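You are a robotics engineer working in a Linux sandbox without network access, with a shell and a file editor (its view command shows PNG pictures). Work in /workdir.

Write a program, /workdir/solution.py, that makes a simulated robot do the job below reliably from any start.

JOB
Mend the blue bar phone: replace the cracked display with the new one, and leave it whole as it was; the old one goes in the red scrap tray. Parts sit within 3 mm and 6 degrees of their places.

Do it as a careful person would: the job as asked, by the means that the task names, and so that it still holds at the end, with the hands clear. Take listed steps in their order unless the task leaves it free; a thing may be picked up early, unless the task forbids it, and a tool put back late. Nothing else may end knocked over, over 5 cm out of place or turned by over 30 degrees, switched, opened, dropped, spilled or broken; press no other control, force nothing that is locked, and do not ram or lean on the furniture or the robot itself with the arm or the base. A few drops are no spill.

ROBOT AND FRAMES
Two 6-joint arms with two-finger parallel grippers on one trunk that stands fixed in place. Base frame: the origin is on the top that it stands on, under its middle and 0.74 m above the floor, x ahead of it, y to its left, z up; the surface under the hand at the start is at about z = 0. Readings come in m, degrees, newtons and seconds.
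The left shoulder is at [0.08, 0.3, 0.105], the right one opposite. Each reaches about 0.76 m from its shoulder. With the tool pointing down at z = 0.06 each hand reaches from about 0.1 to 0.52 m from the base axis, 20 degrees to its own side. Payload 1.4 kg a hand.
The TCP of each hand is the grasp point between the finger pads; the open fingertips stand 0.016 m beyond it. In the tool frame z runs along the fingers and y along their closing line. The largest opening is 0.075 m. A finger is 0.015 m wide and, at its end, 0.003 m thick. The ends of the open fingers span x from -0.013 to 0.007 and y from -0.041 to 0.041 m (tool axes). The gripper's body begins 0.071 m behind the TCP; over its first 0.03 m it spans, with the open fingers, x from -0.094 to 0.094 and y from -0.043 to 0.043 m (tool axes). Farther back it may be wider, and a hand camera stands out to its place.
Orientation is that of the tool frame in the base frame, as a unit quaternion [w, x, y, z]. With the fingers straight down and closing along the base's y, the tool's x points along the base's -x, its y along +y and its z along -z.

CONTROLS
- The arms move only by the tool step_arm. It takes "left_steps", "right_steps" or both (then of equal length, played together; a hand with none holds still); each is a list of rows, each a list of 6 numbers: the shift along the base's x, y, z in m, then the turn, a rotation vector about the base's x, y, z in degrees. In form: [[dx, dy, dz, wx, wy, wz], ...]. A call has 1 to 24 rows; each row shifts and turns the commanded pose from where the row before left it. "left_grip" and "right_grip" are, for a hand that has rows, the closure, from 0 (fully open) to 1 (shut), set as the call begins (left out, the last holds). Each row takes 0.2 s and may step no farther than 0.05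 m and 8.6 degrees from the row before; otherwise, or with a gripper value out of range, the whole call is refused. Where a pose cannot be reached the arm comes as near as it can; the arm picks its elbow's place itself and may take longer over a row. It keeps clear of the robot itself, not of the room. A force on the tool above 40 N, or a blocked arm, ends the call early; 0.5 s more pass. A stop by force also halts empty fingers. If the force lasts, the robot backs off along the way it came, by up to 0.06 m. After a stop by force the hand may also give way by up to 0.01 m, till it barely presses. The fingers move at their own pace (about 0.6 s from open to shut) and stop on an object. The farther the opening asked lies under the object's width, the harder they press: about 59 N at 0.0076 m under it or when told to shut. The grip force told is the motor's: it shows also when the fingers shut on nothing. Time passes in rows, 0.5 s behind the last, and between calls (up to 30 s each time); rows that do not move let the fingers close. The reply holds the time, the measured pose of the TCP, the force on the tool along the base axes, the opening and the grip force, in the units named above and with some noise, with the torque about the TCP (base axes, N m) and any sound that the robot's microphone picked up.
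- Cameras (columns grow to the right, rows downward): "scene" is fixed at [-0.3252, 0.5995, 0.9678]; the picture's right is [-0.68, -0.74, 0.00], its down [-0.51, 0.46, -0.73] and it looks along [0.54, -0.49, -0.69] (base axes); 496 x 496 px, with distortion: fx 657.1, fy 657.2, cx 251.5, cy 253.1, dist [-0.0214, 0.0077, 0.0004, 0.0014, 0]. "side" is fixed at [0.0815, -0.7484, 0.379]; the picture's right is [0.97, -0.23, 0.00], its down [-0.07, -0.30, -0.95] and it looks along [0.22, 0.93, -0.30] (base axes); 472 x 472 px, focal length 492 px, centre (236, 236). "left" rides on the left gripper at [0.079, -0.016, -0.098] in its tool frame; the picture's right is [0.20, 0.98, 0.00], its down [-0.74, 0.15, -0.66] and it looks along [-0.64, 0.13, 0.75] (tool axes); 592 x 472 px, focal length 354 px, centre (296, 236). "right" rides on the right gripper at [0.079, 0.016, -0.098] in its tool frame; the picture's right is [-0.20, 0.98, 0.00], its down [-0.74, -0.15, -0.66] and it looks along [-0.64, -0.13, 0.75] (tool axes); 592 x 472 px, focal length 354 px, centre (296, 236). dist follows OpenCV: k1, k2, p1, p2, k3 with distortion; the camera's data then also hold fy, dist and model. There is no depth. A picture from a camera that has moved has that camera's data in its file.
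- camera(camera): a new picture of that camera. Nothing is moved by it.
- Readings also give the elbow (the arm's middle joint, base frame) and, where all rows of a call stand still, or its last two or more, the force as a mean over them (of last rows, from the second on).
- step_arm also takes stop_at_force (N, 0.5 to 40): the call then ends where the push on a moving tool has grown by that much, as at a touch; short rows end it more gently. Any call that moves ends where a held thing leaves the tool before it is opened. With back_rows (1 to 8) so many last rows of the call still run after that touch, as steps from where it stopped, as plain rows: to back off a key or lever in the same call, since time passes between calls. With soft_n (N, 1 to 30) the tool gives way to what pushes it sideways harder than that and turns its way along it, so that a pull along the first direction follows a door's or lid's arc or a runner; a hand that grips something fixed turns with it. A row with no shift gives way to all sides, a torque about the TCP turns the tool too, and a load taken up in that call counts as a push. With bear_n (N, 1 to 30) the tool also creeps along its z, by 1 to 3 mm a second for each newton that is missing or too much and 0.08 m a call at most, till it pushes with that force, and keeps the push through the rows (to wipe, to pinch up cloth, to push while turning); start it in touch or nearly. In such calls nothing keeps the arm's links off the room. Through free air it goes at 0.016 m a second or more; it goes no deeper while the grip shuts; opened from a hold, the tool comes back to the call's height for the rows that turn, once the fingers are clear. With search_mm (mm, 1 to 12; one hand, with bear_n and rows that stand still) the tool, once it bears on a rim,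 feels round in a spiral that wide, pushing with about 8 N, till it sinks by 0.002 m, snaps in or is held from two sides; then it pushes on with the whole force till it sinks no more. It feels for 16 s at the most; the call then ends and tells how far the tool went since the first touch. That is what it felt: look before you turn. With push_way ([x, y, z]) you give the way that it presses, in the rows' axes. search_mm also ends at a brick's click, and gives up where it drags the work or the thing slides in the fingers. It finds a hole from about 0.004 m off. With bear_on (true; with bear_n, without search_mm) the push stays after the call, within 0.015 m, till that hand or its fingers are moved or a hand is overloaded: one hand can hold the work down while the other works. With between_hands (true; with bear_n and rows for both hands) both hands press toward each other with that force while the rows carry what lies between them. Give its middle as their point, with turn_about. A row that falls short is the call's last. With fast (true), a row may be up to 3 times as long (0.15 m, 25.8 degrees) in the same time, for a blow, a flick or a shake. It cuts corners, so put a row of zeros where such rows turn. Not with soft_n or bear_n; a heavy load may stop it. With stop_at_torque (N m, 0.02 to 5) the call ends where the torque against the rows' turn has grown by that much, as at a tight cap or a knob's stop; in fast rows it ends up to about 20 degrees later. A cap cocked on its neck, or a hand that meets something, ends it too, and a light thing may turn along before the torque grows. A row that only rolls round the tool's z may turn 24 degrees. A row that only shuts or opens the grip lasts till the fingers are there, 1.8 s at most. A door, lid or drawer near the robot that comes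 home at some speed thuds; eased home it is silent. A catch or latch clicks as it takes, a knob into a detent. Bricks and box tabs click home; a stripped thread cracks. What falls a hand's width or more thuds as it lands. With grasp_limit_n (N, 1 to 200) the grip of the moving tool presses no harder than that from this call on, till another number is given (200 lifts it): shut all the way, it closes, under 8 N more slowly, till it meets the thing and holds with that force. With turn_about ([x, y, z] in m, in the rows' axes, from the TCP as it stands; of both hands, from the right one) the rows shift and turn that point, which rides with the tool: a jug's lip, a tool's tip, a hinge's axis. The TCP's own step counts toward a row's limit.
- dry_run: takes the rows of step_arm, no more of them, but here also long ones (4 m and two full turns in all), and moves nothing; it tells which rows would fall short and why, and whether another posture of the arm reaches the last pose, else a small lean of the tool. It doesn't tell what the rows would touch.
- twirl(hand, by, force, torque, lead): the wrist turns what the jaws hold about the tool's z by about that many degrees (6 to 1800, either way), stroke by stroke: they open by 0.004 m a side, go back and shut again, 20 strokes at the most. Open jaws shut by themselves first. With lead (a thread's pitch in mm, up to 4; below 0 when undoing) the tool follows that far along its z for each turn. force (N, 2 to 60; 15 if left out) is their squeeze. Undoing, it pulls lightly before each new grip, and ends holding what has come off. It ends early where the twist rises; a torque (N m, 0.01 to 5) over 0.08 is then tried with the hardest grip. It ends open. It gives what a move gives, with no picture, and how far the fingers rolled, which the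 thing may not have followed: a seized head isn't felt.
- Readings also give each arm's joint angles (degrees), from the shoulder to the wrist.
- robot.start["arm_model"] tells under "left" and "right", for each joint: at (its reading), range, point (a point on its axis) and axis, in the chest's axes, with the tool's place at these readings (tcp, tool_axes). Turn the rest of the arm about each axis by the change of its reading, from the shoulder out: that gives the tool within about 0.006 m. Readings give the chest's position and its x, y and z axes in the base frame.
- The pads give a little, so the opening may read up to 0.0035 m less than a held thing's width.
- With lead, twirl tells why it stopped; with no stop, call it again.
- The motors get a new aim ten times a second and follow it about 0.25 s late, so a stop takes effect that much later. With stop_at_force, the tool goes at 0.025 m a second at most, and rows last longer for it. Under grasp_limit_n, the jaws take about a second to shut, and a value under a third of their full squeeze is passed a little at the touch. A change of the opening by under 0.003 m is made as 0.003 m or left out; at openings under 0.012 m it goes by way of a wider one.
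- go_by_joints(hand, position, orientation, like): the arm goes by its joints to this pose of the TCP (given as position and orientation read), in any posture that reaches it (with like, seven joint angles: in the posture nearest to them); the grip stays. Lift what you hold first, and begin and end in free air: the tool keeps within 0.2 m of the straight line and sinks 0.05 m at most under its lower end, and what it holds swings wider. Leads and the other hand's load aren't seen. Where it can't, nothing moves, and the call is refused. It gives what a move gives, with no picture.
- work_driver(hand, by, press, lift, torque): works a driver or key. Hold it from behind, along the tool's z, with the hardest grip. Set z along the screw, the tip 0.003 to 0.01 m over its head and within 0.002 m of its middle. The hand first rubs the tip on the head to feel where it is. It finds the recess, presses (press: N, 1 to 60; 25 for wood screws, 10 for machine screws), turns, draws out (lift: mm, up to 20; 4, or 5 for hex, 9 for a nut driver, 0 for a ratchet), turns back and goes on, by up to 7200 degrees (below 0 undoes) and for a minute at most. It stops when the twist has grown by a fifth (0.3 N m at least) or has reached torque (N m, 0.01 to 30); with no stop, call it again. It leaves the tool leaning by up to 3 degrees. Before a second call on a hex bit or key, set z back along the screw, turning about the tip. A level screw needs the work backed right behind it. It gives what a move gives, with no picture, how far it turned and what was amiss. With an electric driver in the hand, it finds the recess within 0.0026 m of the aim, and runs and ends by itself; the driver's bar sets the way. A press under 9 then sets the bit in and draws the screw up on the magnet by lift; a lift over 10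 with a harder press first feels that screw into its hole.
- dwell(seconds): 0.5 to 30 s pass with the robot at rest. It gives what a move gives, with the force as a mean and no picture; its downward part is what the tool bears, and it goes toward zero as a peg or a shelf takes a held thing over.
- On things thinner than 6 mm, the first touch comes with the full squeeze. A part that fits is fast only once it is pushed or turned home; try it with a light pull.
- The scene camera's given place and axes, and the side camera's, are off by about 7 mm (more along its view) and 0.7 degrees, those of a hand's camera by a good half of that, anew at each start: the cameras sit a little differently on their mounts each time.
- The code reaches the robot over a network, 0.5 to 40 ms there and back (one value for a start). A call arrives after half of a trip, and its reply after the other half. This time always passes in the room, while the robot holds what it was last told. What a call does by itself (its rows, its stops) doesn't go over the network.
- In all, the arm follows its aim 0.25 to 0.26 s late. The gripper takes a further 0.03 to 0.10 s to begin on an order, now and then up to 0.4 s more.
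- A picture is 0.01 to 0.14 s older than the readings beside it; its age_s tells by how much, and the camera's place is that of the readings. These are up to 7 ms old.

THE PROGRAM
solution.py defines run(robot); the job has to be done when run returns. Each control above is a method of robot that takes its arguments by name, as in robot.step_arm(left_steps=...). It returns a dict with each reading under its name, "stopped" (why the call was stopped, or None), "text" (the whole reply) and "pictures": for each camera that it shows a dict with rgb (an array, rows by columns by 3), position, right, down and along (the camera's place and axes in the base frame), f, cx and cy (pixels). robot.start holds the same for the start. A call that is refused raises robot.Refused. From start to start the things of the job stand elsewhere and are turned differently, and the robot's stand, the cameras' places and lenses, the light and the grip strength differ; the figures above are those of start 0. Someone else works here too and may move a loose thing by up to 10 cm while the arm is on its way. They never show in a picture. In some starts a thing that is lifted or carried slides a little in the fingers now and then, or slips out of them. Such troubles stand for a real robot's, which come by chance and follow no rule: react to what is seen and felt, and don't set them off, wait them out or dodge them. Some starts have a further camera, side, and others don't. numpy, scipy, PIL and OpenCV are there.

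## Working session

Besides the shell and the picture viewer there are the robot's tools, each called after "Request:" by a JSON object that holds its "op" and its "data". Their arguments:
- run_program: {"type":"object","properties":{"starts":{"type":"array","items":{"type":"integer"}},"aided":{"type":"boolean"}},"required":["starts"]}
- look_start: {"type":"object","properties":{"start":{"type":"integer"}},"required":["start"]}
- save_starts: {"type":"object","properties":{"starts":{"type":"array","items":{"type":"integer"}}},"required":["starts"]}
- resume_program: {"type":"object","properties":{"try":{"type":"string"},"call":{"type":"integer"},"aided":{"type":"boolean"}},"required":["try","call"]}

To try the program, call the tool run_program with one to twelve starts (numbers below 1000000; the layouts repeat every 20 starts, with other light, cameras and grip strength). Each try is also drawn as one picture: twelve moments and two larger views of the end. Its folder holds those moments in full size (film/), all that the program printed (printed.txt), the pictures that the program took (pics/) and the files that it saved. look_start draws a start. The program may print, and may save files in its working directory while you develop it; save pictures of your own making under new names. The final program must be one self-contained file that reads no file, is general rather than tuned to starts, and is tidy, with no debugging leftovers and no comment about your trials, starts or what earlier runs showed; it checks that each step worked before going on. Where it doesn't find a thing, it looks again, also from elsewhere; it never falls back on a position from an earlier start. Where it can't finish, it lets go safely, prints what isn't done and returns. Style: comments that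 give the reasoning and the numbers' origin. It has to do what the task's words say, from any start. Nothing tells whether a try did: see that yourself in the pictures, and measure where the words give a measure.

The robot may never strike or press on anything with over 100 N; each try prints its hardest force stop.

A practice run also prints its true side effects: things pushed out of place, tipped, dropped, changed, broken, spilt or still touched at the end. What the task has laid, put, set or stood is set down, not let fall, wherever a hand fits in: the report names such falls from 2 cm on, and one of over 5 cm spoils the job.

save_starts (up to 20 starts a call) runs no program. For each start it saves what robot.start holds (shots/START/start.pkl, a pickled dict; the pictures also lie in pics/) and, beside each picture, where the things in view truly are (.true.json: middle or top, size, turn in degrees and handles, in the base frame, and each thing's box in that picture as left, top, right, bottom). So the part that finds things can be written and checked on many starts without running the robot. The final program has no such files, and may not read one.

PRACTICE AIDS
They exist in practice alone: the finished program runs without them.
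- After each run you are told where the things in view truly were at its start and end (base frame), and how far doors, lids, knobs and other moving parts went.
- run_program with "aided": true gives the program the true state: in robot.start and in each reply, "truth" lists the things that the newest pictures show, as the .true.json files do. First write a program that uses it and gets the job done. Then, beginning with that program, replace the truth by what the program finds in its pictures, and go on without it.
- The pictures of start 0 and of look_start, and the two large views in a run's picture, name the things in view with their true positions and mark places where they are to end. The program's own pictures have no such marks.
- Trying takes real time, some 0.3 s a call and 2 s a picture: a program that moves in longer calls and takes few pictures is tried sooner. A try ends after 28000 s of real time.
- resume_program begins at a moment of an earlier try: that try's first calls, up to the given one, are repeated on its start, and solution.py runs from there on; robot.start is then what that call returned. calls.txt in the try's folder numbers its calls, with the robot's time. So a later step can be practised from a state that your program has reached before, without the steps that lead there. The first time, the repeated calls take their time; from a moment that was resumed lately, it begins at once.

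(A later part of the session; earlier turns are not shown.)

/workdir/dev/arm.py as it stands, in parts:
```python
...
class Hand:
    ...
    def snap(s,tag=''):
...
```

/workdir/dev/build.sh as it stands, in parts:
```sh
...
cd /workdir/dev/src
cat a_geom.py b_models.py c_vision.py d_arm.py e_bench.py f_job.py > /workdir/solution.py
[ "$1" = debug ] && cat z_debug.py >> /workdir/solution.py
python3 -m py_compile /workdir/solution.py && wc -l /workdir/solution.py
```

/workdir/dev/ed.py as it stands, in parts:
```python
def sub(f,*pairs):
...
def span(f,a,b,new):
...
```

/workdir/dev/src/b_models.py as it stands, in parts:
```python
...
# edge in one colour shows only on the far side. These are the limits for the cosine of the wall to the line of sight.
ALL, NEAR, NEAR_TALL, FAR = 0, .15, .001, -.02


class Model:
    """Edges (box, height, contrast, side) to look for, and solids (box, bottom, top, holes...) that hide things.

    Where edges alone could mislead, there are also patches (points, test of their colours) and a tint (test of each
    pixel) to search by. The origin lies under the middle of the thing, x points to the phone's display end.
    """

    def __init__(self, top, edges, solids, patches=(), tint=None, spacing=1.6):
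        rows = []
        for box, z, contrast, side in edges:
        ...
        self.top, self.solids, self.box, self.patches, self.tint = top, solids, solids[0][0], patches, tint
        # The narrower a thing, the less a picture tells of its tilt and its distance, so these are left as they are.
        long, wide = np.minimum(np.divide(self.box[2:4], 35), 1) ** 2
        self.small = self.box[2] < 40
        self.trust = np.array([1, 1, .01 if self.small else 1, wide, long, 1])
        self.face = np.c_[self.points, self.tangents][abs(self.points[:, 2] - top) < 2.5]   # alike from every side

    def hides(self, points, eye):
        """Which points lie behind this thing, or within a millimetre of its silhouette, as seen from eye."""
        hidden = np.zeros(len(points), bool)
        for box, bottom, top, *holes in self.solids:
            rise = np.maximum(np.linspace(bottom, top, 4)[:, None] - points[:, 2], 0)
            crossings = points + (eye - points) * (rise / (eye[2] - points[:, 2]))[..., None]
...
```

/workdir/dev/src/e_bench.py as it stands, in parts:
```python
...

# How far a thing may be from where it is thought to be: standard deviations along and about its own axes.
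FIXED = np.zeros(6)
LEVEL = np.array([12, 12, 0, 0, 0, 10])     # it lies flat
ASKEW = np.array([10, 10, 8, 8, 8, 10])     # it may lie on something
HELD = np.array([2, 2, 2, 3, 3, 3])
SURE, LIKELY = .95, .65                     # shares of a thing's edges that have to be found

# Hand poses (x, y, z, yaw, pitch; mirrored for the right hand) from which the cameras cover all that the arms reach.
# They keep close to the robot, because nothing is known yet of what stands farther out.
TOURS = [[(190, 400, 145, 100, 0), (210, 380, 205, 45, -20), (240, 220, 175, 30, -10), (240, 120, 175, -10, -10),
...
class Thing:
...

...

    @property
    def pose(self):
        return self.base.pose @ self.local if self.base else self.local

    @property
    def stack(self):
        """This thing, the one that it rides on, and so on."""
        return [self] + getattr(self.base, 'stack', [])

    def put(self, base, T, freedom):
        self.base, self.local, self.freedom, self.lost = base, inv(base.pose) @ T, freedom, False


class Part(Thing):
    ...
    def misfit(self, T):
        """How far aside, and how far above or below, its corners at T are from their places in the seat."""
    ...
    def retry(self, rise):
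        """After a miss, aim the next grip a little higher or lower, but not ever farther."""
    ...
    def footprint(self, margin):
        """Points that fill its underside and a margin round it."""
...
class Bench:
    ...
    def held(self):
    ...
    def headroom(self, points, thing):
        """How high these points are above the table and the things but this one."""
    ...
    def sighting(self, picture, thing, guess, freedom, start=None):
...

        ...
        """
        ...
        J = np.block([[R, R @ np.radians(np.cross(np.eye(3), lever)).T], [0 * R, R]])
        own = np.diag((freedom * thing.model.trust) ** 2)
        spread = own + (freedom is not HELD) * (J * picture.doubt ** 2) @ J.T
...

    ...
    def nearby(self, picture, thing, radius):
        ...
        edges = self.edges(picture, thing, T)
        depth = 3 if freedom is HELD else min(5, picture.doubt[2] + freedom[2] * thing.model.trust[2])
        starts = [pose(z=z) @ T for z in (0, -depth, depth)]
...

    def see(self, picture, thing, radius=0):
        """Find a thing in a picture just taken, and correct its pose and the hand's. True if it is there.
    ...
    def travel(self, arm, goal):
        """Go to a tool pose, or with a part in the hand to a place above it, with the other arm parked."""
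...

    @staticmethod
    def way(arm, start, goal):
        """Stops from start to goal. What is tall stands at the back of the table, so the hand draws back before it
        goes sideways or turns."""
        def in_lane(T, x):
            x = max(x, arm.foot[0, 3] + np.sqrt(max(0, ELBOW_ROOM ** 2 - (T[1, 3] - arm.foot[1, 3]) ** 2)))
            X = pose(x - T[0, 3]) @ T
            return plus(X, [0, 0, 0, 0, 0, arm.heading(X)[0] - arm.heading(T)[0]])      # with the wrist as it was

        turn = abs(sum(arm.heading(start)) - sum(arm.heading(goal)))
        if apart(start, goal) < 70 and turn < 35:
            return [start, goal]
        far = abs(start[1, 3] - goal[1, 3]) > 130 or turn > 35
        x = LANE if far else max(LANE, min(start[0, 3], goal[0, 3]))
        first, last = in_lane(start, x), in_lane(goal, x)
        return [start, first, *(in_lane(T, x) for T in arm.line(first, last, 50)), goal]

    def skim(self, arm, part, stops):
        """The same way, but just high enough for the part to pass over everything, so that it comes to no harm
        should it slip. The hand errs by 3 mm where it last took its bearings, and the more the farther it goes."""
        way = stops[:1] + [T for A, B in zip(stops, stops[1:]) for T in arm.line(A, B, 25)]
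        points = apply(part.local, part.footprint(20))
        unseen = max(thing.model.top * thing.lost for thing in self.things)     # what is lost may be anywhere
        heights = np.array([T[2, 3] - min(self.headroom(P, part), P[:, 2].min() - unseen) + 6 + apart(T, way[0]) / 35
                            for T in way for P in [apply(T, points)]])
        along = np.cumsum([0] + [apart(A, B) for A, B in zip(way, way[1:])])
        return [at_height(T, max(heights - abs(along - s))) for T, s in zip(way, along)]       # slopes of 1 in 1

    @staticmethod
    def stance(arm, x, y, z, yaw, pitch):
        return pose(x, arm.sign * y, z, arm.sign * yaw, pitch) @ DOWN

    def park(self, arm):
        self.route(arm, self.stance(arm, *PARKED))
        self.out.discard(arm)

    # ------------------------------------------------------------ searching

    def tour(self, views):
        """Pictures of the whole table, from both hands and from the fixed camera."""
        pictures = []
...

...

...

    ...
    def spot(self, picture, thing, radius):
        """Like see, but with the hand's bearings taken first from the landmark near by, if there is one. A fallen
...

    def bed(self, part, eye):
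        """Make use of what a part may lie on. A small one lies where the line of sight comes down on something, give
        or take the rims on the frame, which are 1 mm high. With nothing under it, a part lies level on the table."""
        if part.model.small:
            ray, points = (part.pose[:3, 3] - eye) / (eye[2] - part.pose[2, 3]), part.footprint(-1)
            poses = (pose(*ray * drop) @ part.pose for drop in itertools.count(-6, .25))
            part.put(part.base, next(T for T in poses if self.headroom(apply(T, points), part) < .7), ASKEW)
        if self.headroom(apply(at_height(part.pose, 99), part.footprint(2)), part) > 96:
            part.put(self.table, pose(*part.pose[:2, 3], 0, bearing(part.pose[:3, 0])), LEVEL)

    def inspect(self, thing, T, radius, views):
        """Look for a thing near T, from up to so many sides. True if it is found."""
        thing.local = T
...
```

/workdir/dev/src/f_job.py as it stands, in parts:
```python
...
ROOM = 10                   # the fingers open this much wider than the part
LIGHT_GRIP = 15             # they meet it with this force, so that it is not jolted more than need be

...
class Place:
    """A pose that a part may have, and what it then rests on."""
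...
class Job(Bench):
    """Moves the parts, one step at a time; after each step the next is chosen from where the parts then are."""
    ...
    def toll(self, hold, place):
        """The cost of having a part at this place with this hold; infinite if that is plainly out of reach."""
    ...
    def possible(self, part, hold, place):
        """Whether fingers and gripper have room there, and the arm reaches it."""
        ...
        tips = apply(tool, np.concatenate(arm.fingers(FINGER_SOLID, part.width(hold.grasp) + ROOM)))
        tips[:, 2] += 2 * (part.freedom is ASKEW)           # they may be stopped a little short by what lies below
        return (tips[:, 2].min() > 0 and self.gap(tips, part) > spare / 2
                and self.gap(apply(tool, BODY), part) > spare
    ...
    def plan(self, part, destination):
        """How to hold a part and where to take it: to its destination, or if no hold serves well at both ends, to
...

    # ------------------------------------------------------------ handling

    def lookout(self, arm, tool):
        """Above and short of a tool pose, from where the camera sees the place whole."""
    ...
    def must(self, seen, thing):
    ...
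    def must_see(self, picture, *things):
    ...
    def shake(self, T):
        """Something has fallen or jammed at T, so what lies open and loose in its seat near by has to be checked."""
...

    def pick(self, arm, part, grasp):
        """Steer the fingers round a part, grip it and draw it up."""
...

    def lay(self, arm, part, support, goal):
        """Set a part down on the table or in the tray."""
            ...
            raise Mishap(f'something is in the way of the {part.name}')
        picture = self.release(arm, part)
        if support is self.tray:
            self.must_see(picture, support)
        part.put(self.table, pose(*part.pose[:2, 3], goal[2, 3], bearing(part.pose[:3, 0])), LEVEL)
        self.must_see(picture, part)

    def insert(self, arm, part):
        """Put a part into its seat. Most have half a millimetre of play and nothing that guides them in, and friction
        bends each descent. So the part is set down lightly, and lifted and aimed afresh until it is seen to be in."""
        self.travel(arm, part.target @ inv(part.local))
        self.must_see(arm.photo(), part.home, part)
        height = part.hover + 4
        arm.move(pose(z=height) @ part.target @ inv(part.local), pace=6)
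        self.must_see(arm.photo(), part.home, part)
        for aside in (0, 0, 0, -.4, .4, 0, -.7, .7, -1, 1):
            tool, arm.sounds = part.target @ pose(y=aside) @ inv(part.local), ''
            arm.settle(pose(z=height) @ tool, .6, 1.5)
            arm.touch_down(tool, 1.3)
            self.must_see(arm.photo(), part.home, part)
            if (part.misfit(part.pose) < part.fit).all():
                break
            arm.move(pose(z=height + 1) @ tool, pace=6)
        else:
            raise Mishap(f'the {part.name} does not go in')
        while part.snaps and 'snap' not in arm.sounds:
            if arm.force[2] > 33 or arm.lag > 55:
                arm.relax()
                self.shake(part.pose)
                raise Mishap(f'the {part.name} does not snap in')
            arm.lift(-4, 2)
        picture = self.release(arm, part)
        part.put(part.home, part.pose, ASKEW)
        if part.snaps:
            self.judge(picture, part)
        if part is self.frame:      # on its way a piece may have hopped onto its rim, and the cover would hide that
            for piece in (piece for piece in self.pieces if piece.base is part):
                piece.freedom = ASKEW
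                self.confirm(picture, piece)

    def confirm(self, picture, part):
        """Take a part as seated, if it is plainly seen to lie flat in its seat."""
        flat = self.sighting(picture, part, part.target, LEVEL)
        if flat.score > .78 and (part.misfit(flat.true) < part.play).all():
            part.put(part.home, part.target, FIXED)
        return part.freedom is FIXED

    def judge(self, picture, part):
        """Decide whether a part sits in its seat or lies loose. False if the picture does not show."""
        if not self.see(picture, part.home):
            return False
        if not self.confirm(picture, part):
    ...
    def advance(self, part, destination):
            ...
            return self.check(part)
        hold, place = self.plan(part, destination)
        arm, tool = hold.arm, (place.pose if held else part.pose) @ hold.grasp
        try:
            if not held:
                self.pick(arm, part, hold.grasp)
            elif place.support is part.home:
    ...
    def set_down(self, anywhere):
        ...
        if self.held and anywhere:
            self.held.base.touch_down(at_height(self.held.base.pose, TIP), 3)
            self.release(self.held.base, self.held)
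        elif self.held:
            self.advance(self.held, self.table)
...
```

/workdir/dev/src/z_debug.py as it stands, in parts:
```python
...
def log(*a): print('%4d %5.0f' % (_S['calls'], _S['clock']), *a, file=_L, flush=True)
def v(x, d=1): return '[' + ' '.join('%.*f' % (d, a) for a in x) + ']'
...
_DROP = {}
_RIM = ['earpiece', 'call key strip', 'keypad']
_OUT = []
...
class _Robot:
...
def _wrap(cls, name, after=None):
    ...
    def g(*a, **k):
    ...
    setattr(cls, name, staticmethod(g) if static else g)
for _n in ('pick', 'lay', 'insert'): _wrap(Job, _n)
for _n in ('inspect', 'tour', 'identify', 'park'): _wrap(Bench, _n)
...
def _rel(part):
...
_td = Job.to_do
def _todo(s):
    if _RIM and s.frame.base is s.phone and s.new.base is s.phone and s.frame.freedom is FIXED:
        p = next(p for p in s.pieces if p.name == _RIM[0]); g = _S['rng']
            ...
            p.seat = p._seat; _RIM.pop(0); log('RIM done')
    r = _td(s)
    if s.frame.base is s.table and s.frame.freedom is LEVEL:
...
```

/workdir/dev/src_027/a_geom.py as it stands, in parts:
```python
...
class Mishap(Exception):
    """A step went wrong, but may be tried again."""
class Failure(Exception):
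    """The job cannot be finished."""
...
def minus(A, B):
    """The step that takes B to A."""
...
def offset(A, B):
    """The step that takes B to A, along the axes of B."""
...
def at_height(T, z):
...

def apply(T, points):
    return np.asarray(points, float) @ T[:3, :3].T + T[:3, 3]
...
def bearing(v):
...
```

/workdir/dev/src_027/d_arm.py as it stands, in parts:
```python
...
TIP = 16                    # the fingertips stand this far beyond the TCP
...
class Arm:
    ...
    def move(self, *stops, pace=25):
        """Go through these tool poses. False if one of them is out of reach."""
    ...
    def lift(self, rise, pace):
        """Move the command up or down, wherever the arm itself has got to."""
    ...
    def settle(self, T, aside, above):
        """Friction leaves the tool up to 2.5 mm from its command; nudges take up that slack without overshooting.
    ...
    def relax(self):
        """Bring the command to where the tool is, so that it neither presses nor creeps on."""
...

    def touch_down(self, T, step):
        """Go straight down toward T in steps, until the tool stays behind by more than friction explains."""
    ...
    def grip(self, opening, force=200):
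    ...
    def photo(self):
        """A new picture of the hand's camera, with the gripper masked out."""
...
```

```bash
cd /workdir/dev; cat > /tmp/e2.py <<'E'
exec(open('/workdir/dev/ed.py').read())
sub('b_models.py',
"""        # The narrower a thing, the less a picture tells of its tilt and its distance, so these are left as they are.
        long, wide = np.minimum(np.divide(self.box[2:4], 35), 1) ** 2
        self.small = self.box[2] < 40
        self.trust = np.array([1, 1, .01 if self.small else 1, wide, long, 1])
        self.face = np.c_[self.points, self.tangents][abs(self.points[:, 2] - top) < 2.5]   # alike from every side
""",
"""        self.small = self.box[2] < 40
        self.face = np.c_[self.points, self.tangents][abs(self.points[:, 2] - top) < 2.5]   # alike from every side

    def leeway(self, freedom):
        \"\"\"The part of a freedom that a picture can decide. Of a small thing it tells the distance too poorly, and
        the tilt only roughly: in the hand that is better left as it was.\"\"\"
        long, wide = np.minimum(np.divide(self.box[2:4], 35), 1) ** 2 * (.01 if freedom is HELD else 1)
        return freedom * [1, 1, .01, wide, long, 1] if self.small else freedom
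""",
"""class Model:
""","""# How far a thing may be from where it is thought to be: standard deviations along and about its own axes.
FIXED = np.zeros(6)
LEVEL = np.array([12, 12, 0, 0, 0, 10])     # it lies flat
ASKEW = np.array([10, 10, 8, 8, 8, 10])     # it may lie on something
HELD = np.array([2, 2, 2, 3, 3, 3])


class Model:
""")
sub('b_models.py',"""ALL, NEAR, NEAR_TALL, FAR = 0, .15, .001, -.02


""","""ALL, NEAR, NEAR_TALL, FAR = 0, .15, .001, -.02

""")
sub('e_bench.py',"""# How far a thing may be from where it is thought to be: standard deviations along and about its own axes.
FIXED = np.zeros(6)
LEVEL = np.array([12, 12, 0, 0, 0, 10])     # it lies flat
ASKEW = np.array([10, 10, 8, 8, 8, 10])     # it may lie on something
HELD = np.array([2, 2, 2, 3, 3, 3])
""","",
"own = np.diag((freedom * thing.model.trust) ** 2)","own = np.diag(thing.model.leeway(freedom) ** 2)",
"depth = 3 if freedom is HELD else min(5, picture.doubt[2] + freedom[2] * thing.model.trust[2])",
"depth = min(5, 1.5 * thing.model.leeway(freedom)[2] + picture.doubt[2] * (freedom is not HELD))",
"""    def put(self, base, T, freedom):
""","""    @property
    def anchor(self):
        \"\"\"What to look for in order to know where this thing is: the lowest one that it is seated on.\"\"\"
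        return self.base.anchor if self.freedom is FIXED and self.base.base else self

    def put(self, base, T, freedom):
""")
span('e_bench.py',"    def bed(self","    def inspect(",'''    def bed(self, part, eye):
        """Make use of what a part may lie on. A small one lies where the line of sight comes down on something, give
        or take the rims on the frame, which are 1 mm high. With nothing under it, a part lies level on the table."""
        if part.model.small:
            T = levelled(part.pose) if norm(minus(part.pose, levelled(part.pose))) < 6 else part.pose
            ray, points = (T[:3, 3] - eye) / (eye[2] - T[2, 3]), part.footprint(-1)
            poses = (pose(*ray * drop) @ T for drop in itertools.count(-6, .15))
            part.put(part.base, next(X for X in poses if self.headroom(apply(X, points), part) < .5), ASKEW)
        if self.headroom(apply(at_height(part.pose, 99), part.footprint(2)), part) > 96:
            part.put(self.table, at_height(levelled(part.pose), 0), LEVEL)

''')
sub('a_geom.py',"""def apply(T, points):""","""def levelled(T):
    return pose(*T[:3, 3], bearing(T[:3, 0]))


def apply(T, points):""")
sub('f_job.py',
"""        tips[:, 2] += 2 * (part.freedom is ASKEW)           # they may be stopped a little short by what lies below
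""","""        tips[:, 2] += 2.5 * (part.freedom is ASKEW or part.freedom is HELD)     # they may be stopped a little short
""",
"part.put(self.table, pose(*part.pose[:2, 3], goal[2, 3], bearing(part.pose[:3, 0])), LEVEL)","part.put(self.table, at_height(levelled(part.pose), goal[2, 3]), LEVEL)",
"""LIGHT_GRIP = 15 ""","""PUSH = 5                    # a piece that is no farther from its seat still overlaps it, and can be pushed home
LIGHT_GRIP = 15 """,
"""    # ------------------------------------------------------------ handling
""","""    def pushing_hold(self, piece):
        \"\"\"If a piece lies partly in its seat: a hold whose fingers close the way that it has to go, or None.\"\"\"
        x, y, z, _, _, yaw = abs(offset(piece.pose, piece.target))
        if max(x, y, 2 * z, yaw / 4) > PUSH:
            return None
        seat = Place(0, piece.home, piece.target)
        holds = [hold for hold in self.holds(piece, False) if (abs(hold.grasp[0, 1]) > .7) == (x > max(y, .7))]
        return next((hold for hold in sorted(holds, key=lambda hold: self.toll(hold, seat))
                     if self.toll(hold, seat) < 6 and self.possible(piece, hold, seat)), None)

    # ------------------------------------------------------------ handling
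""")
span('f_job.py',"    def pick(self","    def lay(self",'''    @staticmethod
    def steer(arm, goal, look, tolerance, tries):
        """Bring the tool to the pose goal(), which each look() renews. At every nudge it sticks and slips by about a
        millimetre, so a close tolerance takes several tries. Returns what the fingertips miss."""
        for _ in range(tries):
            arm.settle(goal(), .75 * tolerance[1], .65 * tolerance[2])
            arm.relax()
            look()
            miss = abs(offset(arm.pose @ pose(z=TIP), goal() @ pose(z=TIP)))
            if (miss < tolerance).all():
                break
        return miss

    def pinch(self, arm, part, grasp, in_seat=False):
        """Steer the fingers round a part, or round its seat, and close them lightly."""
        def look(radius=0):
            self.must(self.spot(arm.photo(), part.anchor, radius * (part.anchor is part)), part.anchor)

        def goal(rise=0):
            return (part.target if in_seat else part.pose) @ pose(z=rise) @ grasp

        planned, width = part.pose, part.width(grasp)
        opening = width + ROOM + 1.5 * PUSH * in_seat
        self.travel(arm, self.lookout(arm, goal()))
        arm.grip(opening + 4)
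        look(130)
        if norm(minus(part.pose, planned)) > 25:
            raise Mishap(f'the {part.name} has moved')
        arm.move(goal(part.model.top + 6), pace=12)
        arm.grip(opening)
        look()
        arm.move(goal(1), pace=6)
        tolerance, tries = ((2, .45, .8, 2, 2, 1.2), 12) if in_seat else ((2, 1.5, .7, 2, 2, 2), 4)
        if (self.steer(arm, goal, look, tolerance, tries) > [6, 4.5, 2.8, 6, 6, 6]).any():
            raise Mishap(f'the fingers cannot get round the {part.name}')
        arm.grip(0, LIGHT_GRIP)
        if abs(arm.width - width + .5) > 1.8:               # the pads give a little
            part.retry(.5 if arm.width > width else -.5)    # they met the rim, or passed over the part
            arm.grip(opening)
            raise Mishap(f'the fingers missed the {part.name}')

    def pick(self, arm, part, grasp):
        """Grip a part and draw it up."""
        self.pinch(arm, part, grasp)
        arm.grip(0, part.force)
        arm.load, start = arm.width, arm.read
        part.put(arm, part.pose, HELD)
        # A part that is snapped in lets go at 7 to 15 N, and the arm gives about 1.5 mm for each newton.
        arm.lift(11, 4)
        while minus(arm.read, start)[2] < 6:
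            if arm.lag < -50:
                arm.relax()
                self.release(arm, part)
                raise Mishap(f'the {part.name} does not come off')
            arm.lift(5, 3)
        self.must_see(arm.photo(), part)

    def push_home(self, arm, piece, grasp):
        """Fingers that close right over the middle of the seat take the piece there, and it drops off its rim."""
        self.pinch(arm, piece, grasp, in_seat=True)
        self.setbacks.append((arm, arm.pose))               # should it not have, another way is tried next
        self.release(arm, piece)
        piece.put(piece.home, piece.target, ASKEW)

    def release(self, arm, part):
        """Let go, and draw back for a look."""
        part.put(self.table, part.pose, ASKEW)
        arm.grip(arm.width + 9)
        arm.lift(part.model.top + 10, 6)
        arm.move(self.lookout(arm, pose(z=-part.model.top - 10) @ arm.pose))
        return arm.photo()

''')
sub('f_job.py',"""        picture = self.release(arm, part)
        if support is self.tray:
""","""        arm.ease_off()
        picture = self.release(arm, part)
        if support is self.tray:
""","""            self.held.base.touch_down(at_height(self.held.base.pose, TIP), 3)
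""","""            self.held.base.touch_down(at_height(self.held.base.pose, TIP), 3)
            self.held.base.ease_off()
""")
sub('d_arm.py',"""    def touch_down(self""","""    def ease_off(self):
        \"\"\"Take all but a little of the pressure off what is held, so that the arm does not jump when it lets go.\"\"\"
        self.move(pose(z=-1) @ self.pose, pace=4)

    def touch_down(self""")
span('f_job.py',"    def insert(self","    def confirm(self",'''    def insert(self, arm, part):
        """Put a part into its seat. Most have half a millimetre of play and nothing that guides them in."""
        def look():
            self.must_see(arm.photo(), part.home.anchor, part)

        def goal(rise=0, aside=0):
            return part.target @ pose(0, aside, rise) @ inv(part.local)

        self.travel(arm, goal())
        look()
        arm.move(goal(part.hover + 4), pace=6)
        look()
        if part in self.pieces:     # rubbing on the rim would twist it in the fingers, so it is let go just above that
            arm.move(goal(part.hover + 1), pace=6)
            if self.steer(arm, lambda: goal(part.hover), look, (.5, .5, 1, 3, 3, 1.2), 20)[:3].max() > 3:
                raise Mishap(f'the {part.name} does not go in')
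        else:
            self.land(arm, part, goal, look)
        picture = self.release(arm, part)
        part.put(part.home, part.pose, ASKEW)
        if part.snaps:
            self.judge(picture, part)
        if part is self.frame:      # on its way a piece may have hopped onto its rim, and the cover would hide that
            for piece in (piece for piece in self.pieces if piece.base is part):
                piece.freedom = ASKEW
                self.confirm(picture, piece)

    def land(self, arm, part, goal, look):
        """Friction bends each descent. So the part is set down lightly, and lifted and aimed afresh until it is seen
        to be in. Only then is it pressed, if it has to snap."""
        for aside in (0, 0, 0, -.4, .4, 0, -.7, .7, -1, 1):
            arm.sounds = ''
            arm.settle(goal(part.hover + 4, aside), .6, 1.5)
            arm.touch_down(goal(0, aside), 1.3)
            look()
            if (part.misfit(part.pose) < part.fit).all():
                break
            arm.move(goal(part.hover + 5), pace=6)
        else:
            raise Mishap(f'the {part.name} does not go in')
        while part.snaps and 'snap' not in arm.sounds:
            if arm.force[2] > 33 or arm.lag > 55:
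                arm.relax()
                self.shake(part.pose)
                raise Mishap(f'the {part.name} does not snap in')
            arm.lift(-4, 2)
        arm.ease_off()

''')
sub('f_job.py',"        if not self.see(picture, part.home):\n","        if not self.see(picture, part.home.anchor):\n",
"""        hold, place = self.plan(part, destination)
        arm, tool = hold.arm, (place.pose if held else part.pose) @ hold.grasp
        try:
            if not held:
""","""        push = not held and destination is self.frame and self.pushing_hold(part)
        hold, place = (push, None) if push else self.plan(part, destination)
        arm, tool = hold.arm, (place.pose if held else part.pose) @ hold.grasp
        try:
            if push:
                self.push_home(arm, part, hold.grasp)
            elif not held:
""")
span('z_debug.py',"    if _RIM and s.frame","    r = _td(s)",'''    if _RIM and s.frame.base is getattr(s, _RIM_ON) and s.cover.base is s.table and s.frame.freedom is not ASKEW and s.frame.freedom is not HELD:
        name, dx, dy = _RIM[0]; p = next(p for p in s.pieces if p.name.startswith(name)); g = _S['rng']; sg = lambda: g.choice([-1, 1])
        if not hasattr(p, '_seat'):
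            if all(q.freedom is FIXED for q in s.pieces):
                log('RIM state', *[q.name[:3] + _rel(q)[8:-17] for q in s.pieces])
                if not (dx or dy): raise Failure('end of test')
                p._seat = p.seat; p.put(s.table, p.pose, ASKEW); p.seat = p.seat @ pose(dx * (sg() if name == 'ear' else 1), dy * sg(), .5, g.uniform(-3, 3)); log('RIM', p.name, v(offset(p.seat, p._seat)))
        elif p.base is s.frame:
            p.seat = p._seat; del p._seat; _RIM.pop(0); log('RIM done')
''')
sub('z_debug.py',"_RIM = ['earpiece', 'call key strip', 'keypad']","_RIM = [('ear', 0, 2.5), ('ear', 2, 3), ('call', 0, 2.5), ('key', -2.5, 1), ('ear', 0, 0)]\n_RIM_ON = 'phone'",
"for _n in ('pick', 'lay', 'insert'): _wrap(Job, _n)","""for _n in ('pick', 'lay', 'insert', 'push_home'): _wrap(Job, _n)
_wrap(Job, 'steer', lambda r, *a: v(r))
_ph = Job.pushing_hold
Job.pushing_hold = lambda s, p: None if hasattr(p, '_seat') else _ph(s, p)""")
E
python3 /tmp/e2.py; ./build.sh debug; cat > rim.sh <<'E'
#!/bin/sh
# summary of piece experiments
for d in "$@"; do echo "== $d"; sed -n '/RIM state/,$p' /workdir/runs/$d/log.txt | grep 'RIM\|MISHAP\|judge\|steer\|^ *[0-9]* *[0-9]* \(pick\|lay\|insert\|push_home\)' | sed 's/ z \[.*//; s/TRUE rel//; s/call key strip/strip/' | cut -c1-5,11-110 | awk '{$1=$1};1' ; done
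E
chmod +x rim.sh
```

```text
1596 /workdir/solution.py
```

Request:
{"op": "run_program", "data": {"starts": [39,43], "aided": true}}

```text
start 39: the program ran to its end; ended at 1274 s after 1053 calls; force stops 0; side effects: none; picture: runs/037_start39/film.png
truly, at the start (base frame, m): new display middle [0.263, 0.101, 0.003], turned 112.0 degrees; call key strip middle [0.25, -0.08, 0.026], turned -90.0 degrees; number keypad middle [0.22, -0.08, 0.026], turned -90.0 degrees; rear housing middle [0.256, -0.08, 0.014], turned -90.0 degrees; steel inner frame middle [0.256, -0.08, 0.02], turned -90.0 degrees; blue front cover middle [0.256, -0.08, 0.023], turned -90.0 degrees; cracked display middle [0.28, -0.08, 0.019], turned -90.0 degrees; scrap tray top [0.276, 0.221, 0.004], turned -93.0 degrees; red scrap tray middle [0.276, 0.221, 0.01], turned -93.0 degrees; bar phone leaflet middle [0.474, 0.185, 0.133], turned -92.0 degrees; screen press leaflet middle [0.519, -0.495, 0.133], turned -90.0 degrees; red pressure plate middle [0.351, -0.52, 0.017], turned 0.0 degrees
truly, at the end (base frame, m): new display middle [0.28, -0.08, 0.019], turned -90.0 degrees; earpiece middle [0.297, 0.016, 0.009], turned -93.0 degrees; call key strip middle [0.239, 0.019, 0.01], turned -92.0 degrees; number keypad middle [0.209, 0.019, 0.01], turned -91.0 degrees; rear housing middle [0.256, -0.08, 0.014], turned -90.0 degrees; steel inner frame middle [0.245, 0.018, 0.004], turned -91.0 degrees; blue front cover middle [0.261, -0.184, 0.006], turned -90.0 degrees; cracked display middle [0.278, 0.223, 0.007], turned -3.0 degrees; scrap tray top [0.276, 0.221, 0.004], turned -93.0 degrees; gold phone body middle [0.196, -0.48, 0.004], turned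 -90.0 degrees; new white screen middle [0.196, -0.57, 0.015], turned -90.0 degrees; screen rest middle [0.196, -0.57, 0.007], turned -90.0 degrees; red scrap tray middle [0.276, 0.221, 0.01], turned -93.0 degrees; red pressure plate middle [0.351, -0.52, 0.017], turned 0.0 degrees; screen press leaflet middle [0.519, -0.495, 0.133], turned -90.0 degrees; bar phone leaflet middle [0.474, 0.185, 0.133], turned -92.0 degrees
again: the earpiece has moved
again: the earpiece is not where it was
again: the frame is not where it was
again: the fingers missed the earpiece
again: the right arm: stopped in row 4 (right hand): the held thing left the 
stopped: the hands cannot bring the frame to the phone
not done: frame to phone, cover to phone
calls 1053 pics 185 clock 1274 cpu 166 real 1557

start 43: the program ran to its end; ended at 622 s after 490 calls; force stops 0; side effects: none; picture: runs/037_start43/film.png
truly, at the start (base frame, m): new display middle [0.35, -0.199, 0.003], turned 95.0 degrees; call key strip middle [0.35, -0.08, 0.026], turned -90.0 degrees; number keypad middle [0.32, -0.08, 0.026], turned -90.0 degrees; rear housing middle [0.356, -0.08, 0.014], turned -90.0 degrees; steel inner frame middle [0.356, -0.08, 0.02], turned -90.0 degrees; blue front cover middle [0.356, -0.08, 0.023], turned -90.0 degrees; cracked display middle [0.38, -0.08, 0.019], turned -90.0 degrees; scrap tray top [0.231, 0.332, 0.004], turned -65.0 degrees; red scrap tray middle [0.231, 0.332, 0.01], turned -65.0 degrees; gold phone body middle [0.296, -0.48, 0.004], turned -90.0 degrees; red pressure plate middle [0.451, -0.52, 0.017], turned 0.0 degrees; bar phone leaflet middle [0.581, 0.095, 0.133], turned -89.0 degrees; screen press leaflet middle [0.619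, -0.495, 0.133], turned -90.0 degrees; new white screen middle [0.296, -0.57, 0.015], turned -90.0 degrees; screen rest middle [0.296, -0.57, 0.007], turned -90.0 degrees
truly, at the end (base frame, m): new display middle [0.38, -0.08, 0.019], turned -90.0 degrees; call key strip middle [0.35, -0.08, 0.026], turned -90.0 degrees; number keypad middle [0.321, -0.08, 0.026], turned -90.0 degrees; rear housing middle [0.356, -0.08, 0.014], turned -90.0 degrees; steel inner frame middle [0.356, -0.08, 0.02], turned -90.0 degrees; blue front cover middle [0.356, -0.08, 0.023], turned -90.0 degrees; cracked display middle [0.232, 0.334, 0.007], turned 54.0 degrees; scrap tray top [0.231, 0.332, 0.004], turned -65.0 degrees; red scrap tray middle [0.231, 0.332, 0.01], turned -65.0 degrees; gold phone body middle [0.296, -0.48, 0.004], turned -90.0 degrees; new white screen middle [0.296, -0.57, 0.015], turned -90.0 degrees; screen rest middle [0.296, -0.57, 0.007], turned -90.0 degrees; red pressure plate middle [0.451, -0.52, 0.017], turned 0.0 degrees; screen press leaflet middle [0.619, -0.495, 0.133], turned -90.0 degrees
again: the right arm: stopped in row 23 (right hand): the held thing left the
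again: the earpiece has moved
again: the earpiece is not where it was
again: the tray has moved
done
calls 490 pics 87 clock 622 cpu 79 real 765
```

```bash
cd /workdir/dev; ./rim.sh 037_start39 037_start43 | tr '\n' ';' | cut -c1-7000
```

```text
== 037_start39;87 RIM state key [0.0 0.0 0.0] tilt 0 cal [0.0 0.0 0.0] tilt 0 ear [-0.1 0.0 0.0] tilt 0;87 RIM earpiece [0.0 -2.5 0.5 0.0 0.0 -2.0];89 pick right frame (-8 0 18.3 y0 t0.0);106 steer [0.5 1.0 0.2 0.1 0.1 0.2];111 lay right frame table (247 17 0.0 y-3 t0.0);126 pick right earpiece (-0 -0 18.5 y90 t0.0);130 MISHAP the earpiece has moved;132 pick left earpiece (0 0 18.5 y-90 t0.0);145 steer [0.1 0.7 0.3 0.1 0.0 0.4];150 insert left earpiece;160 steer [0.3 0.3 0.4 0.2 0.2 0.1];168 judge earpiece table [-0.1 -0.5 -8.0] tilt 3;170 pick left earpiece (-0 0 18.5 y0 t0.0);192 steer [0.4 0.1 0.7 0.0 0.1 1.0];197 insert left earpiece;238 MISHAP the earpiece is not where it was;239 insert left earpiece;250 steer [0.1 0.1 0.9 0.0 0.2 0.2];259 judge earpiece frame [-0.8 0.1 -2.0] tilt 3;261 pick left cracked display (0 0 19.0 y-90 t0.0);271 steer [0.5 1.2 0.1 0.1 0.1 0.2];276 lay left cracked display tray (294 221 4.0 y83 t0.0);293 pick left new display (-0 0 19.0 y0 t0.0);306 steer [0.0 0.5 0.4 0.2 0.3 0.3];311 insert left new display;345 judge new display phone [0.0 0.0 0.0] tilt 0;347 pick right frame (-8 0 18.3 y0 t0.0);369 steer [1.0 1.0 0.3 0.1 0.2 0.1];374 insert right frame;378 MISHAP the frame is not where it was;379 insert right frame;381 MISHAP the frame is not where it was;382 insert right frame;446 judge frame table [0.0 0.0 1.0] tilt 0;448 pick left frame (-8 0 18.3 y0 t0.0);483 steer [0.4 0.0 0.3 0.0 0.3 0.1];489 lay left frame table (247 17 0.0 y-2 t0.0);508 judge earpiece table [-0.1 2.5 -1.0] tilt 0;510 pick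 left earpiece (0 0 18.5 y-90 t0.0);535 steer [0.3 0.1 0.3 0.5 0.8 0.2];539 MISHAP the earpiece is not where it was;540 insert left earpiece;542 MISHAP the earpiece is not where it was;543 insert left earpiece;545 MISHAP the earpiece is not where it was;564 lay left earpiece table (169 23 0.0 y-5 t0.0);579 pick right earpiece (-0 -0 18.5 y90 t0.0);595 steer [0.8 0.6 0.1 0.5 0.1 0.0];600 insert right earpiece;602 MISHAP the earpiece is not where it was;603 insert right earpiece;634 MISHAP the earpiece is not where it was;635 insert right earpiece;654 MISHAP the earpiece is not where it was;674 lay right earpiece table (157 -13 0.0 y-36 t0.0);689 pick left earpiece (-0 0 18.5 y0 t0.0);706 steer [0.5 0.3 0.3 0.5 1.3 0.6];708 MISHAP the fingers missed the earpiece;710 pick right earpiece (-0 0 18.0 y0 t0.0);725 steer [0.3 0.8 0.4 0.9 0.8 0.5];728 MISHAP the right arm: stopped in row 4 (right hand): the held thing left the tool; the commanded po;737 judge keypad table [0.0 1.6 -2.0] tilt 1;740 judge strip frame [0.0 0.1 -1.0] tilt 0;742 pick left earpiece (-0 -3 18.6 y-90 t10.0);781 steer [0.4 1.5 0.4 0.4 0.9 0.2];783 MISHAP the fingers missed the earpiece;785 pick left earpiece (3 0 18.1 y0 t10.0);821 steer [1.1 0.3 1.2 0.2 0.9 0.2];826 insert left earpiece;874 steer [0.1 0.4 0.8 0.4 0.1 0.0];883 judge earpiece frame [-0.1 0.4 -1.0] tilt 3;887 pick left keypad (-0 0 18.5 y0 t0.0);900 steer [0.5 0.4 0.1 0.2 0.1 0.4];905 insert left keypad;1028 steer [0.2 0.6 0.2 0.2 0.1 0.2];1037 judge keypad frame [-0.0 0.4 0.0] tilt 0;== 037_start43;77 RIM state key [0.0 0.0 0.0] tilt 0 cal [0.0 0.0 0.0] tilt 0 ear [-0.1 0.0 0.0] tilt 0;77 RIM earpiece [0.0 2.5 0.5 0.0 0.0 -1.9];83 pick right frame (-8 0 18.3 y0 t0.0);95 steer [0.6 0.9 0.5 0.0 0.1 0.1];100 lay right frame table (313 38 0.0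 y1 t0.0);118 pick right earpiece (-3 0 19.1 y0 t10.0);122 MISHAP the earpiece has moved;124 pick left earpiece (-0 0 18.5 y0 t0.0);144 steer [0.6 0.3 0.3 0.4 0.0 0.7];149 insert left earpiece;162 MISHAP the earpiece is not where it was;163 insert left earpiece;173 steer [0.5 0.2 0.6 0.3 0.2 0.2];182 judge earpiece frame [0.9 -0.5 -2.0] tilt 3;185 pick left cracked display (0 3 19.6 y-90 t10.0);219 steer [0.1 1.1 1.3 0.3 0.0 0.0];224 lay left cracked display tray (243 336 4.0 y115 t0.0);228 MISHAP the tray has moved;229 lay left cracked display tray (224 353 4.0 y145 t0.0);246 pick right new display (-0 -0 19.0 y90 t0.0);258 steer [0.2 0.9 0.3 0.1 0.0 0.1];263 insert right new display;392 judge new display phone [0.0 0.0 0.0] tilt 0;394 pick right frame (-8 0 18.3 y0 t0.0);405 steer [0.8 0.4 0.2 0.1 0.1 0.1];410 insert right frame;442 judge frame phone [0.0 0.0 0.0] tilt 0;442 RIM done;444 pick right cover (-0 0 20.5 y0 t0.0);455 steer [0.2 0.2 0.4 0.1 0.1 0.0];460 insert right cover;488 judge cover phone [0.0 0.0 0.0] tilt 0;
```

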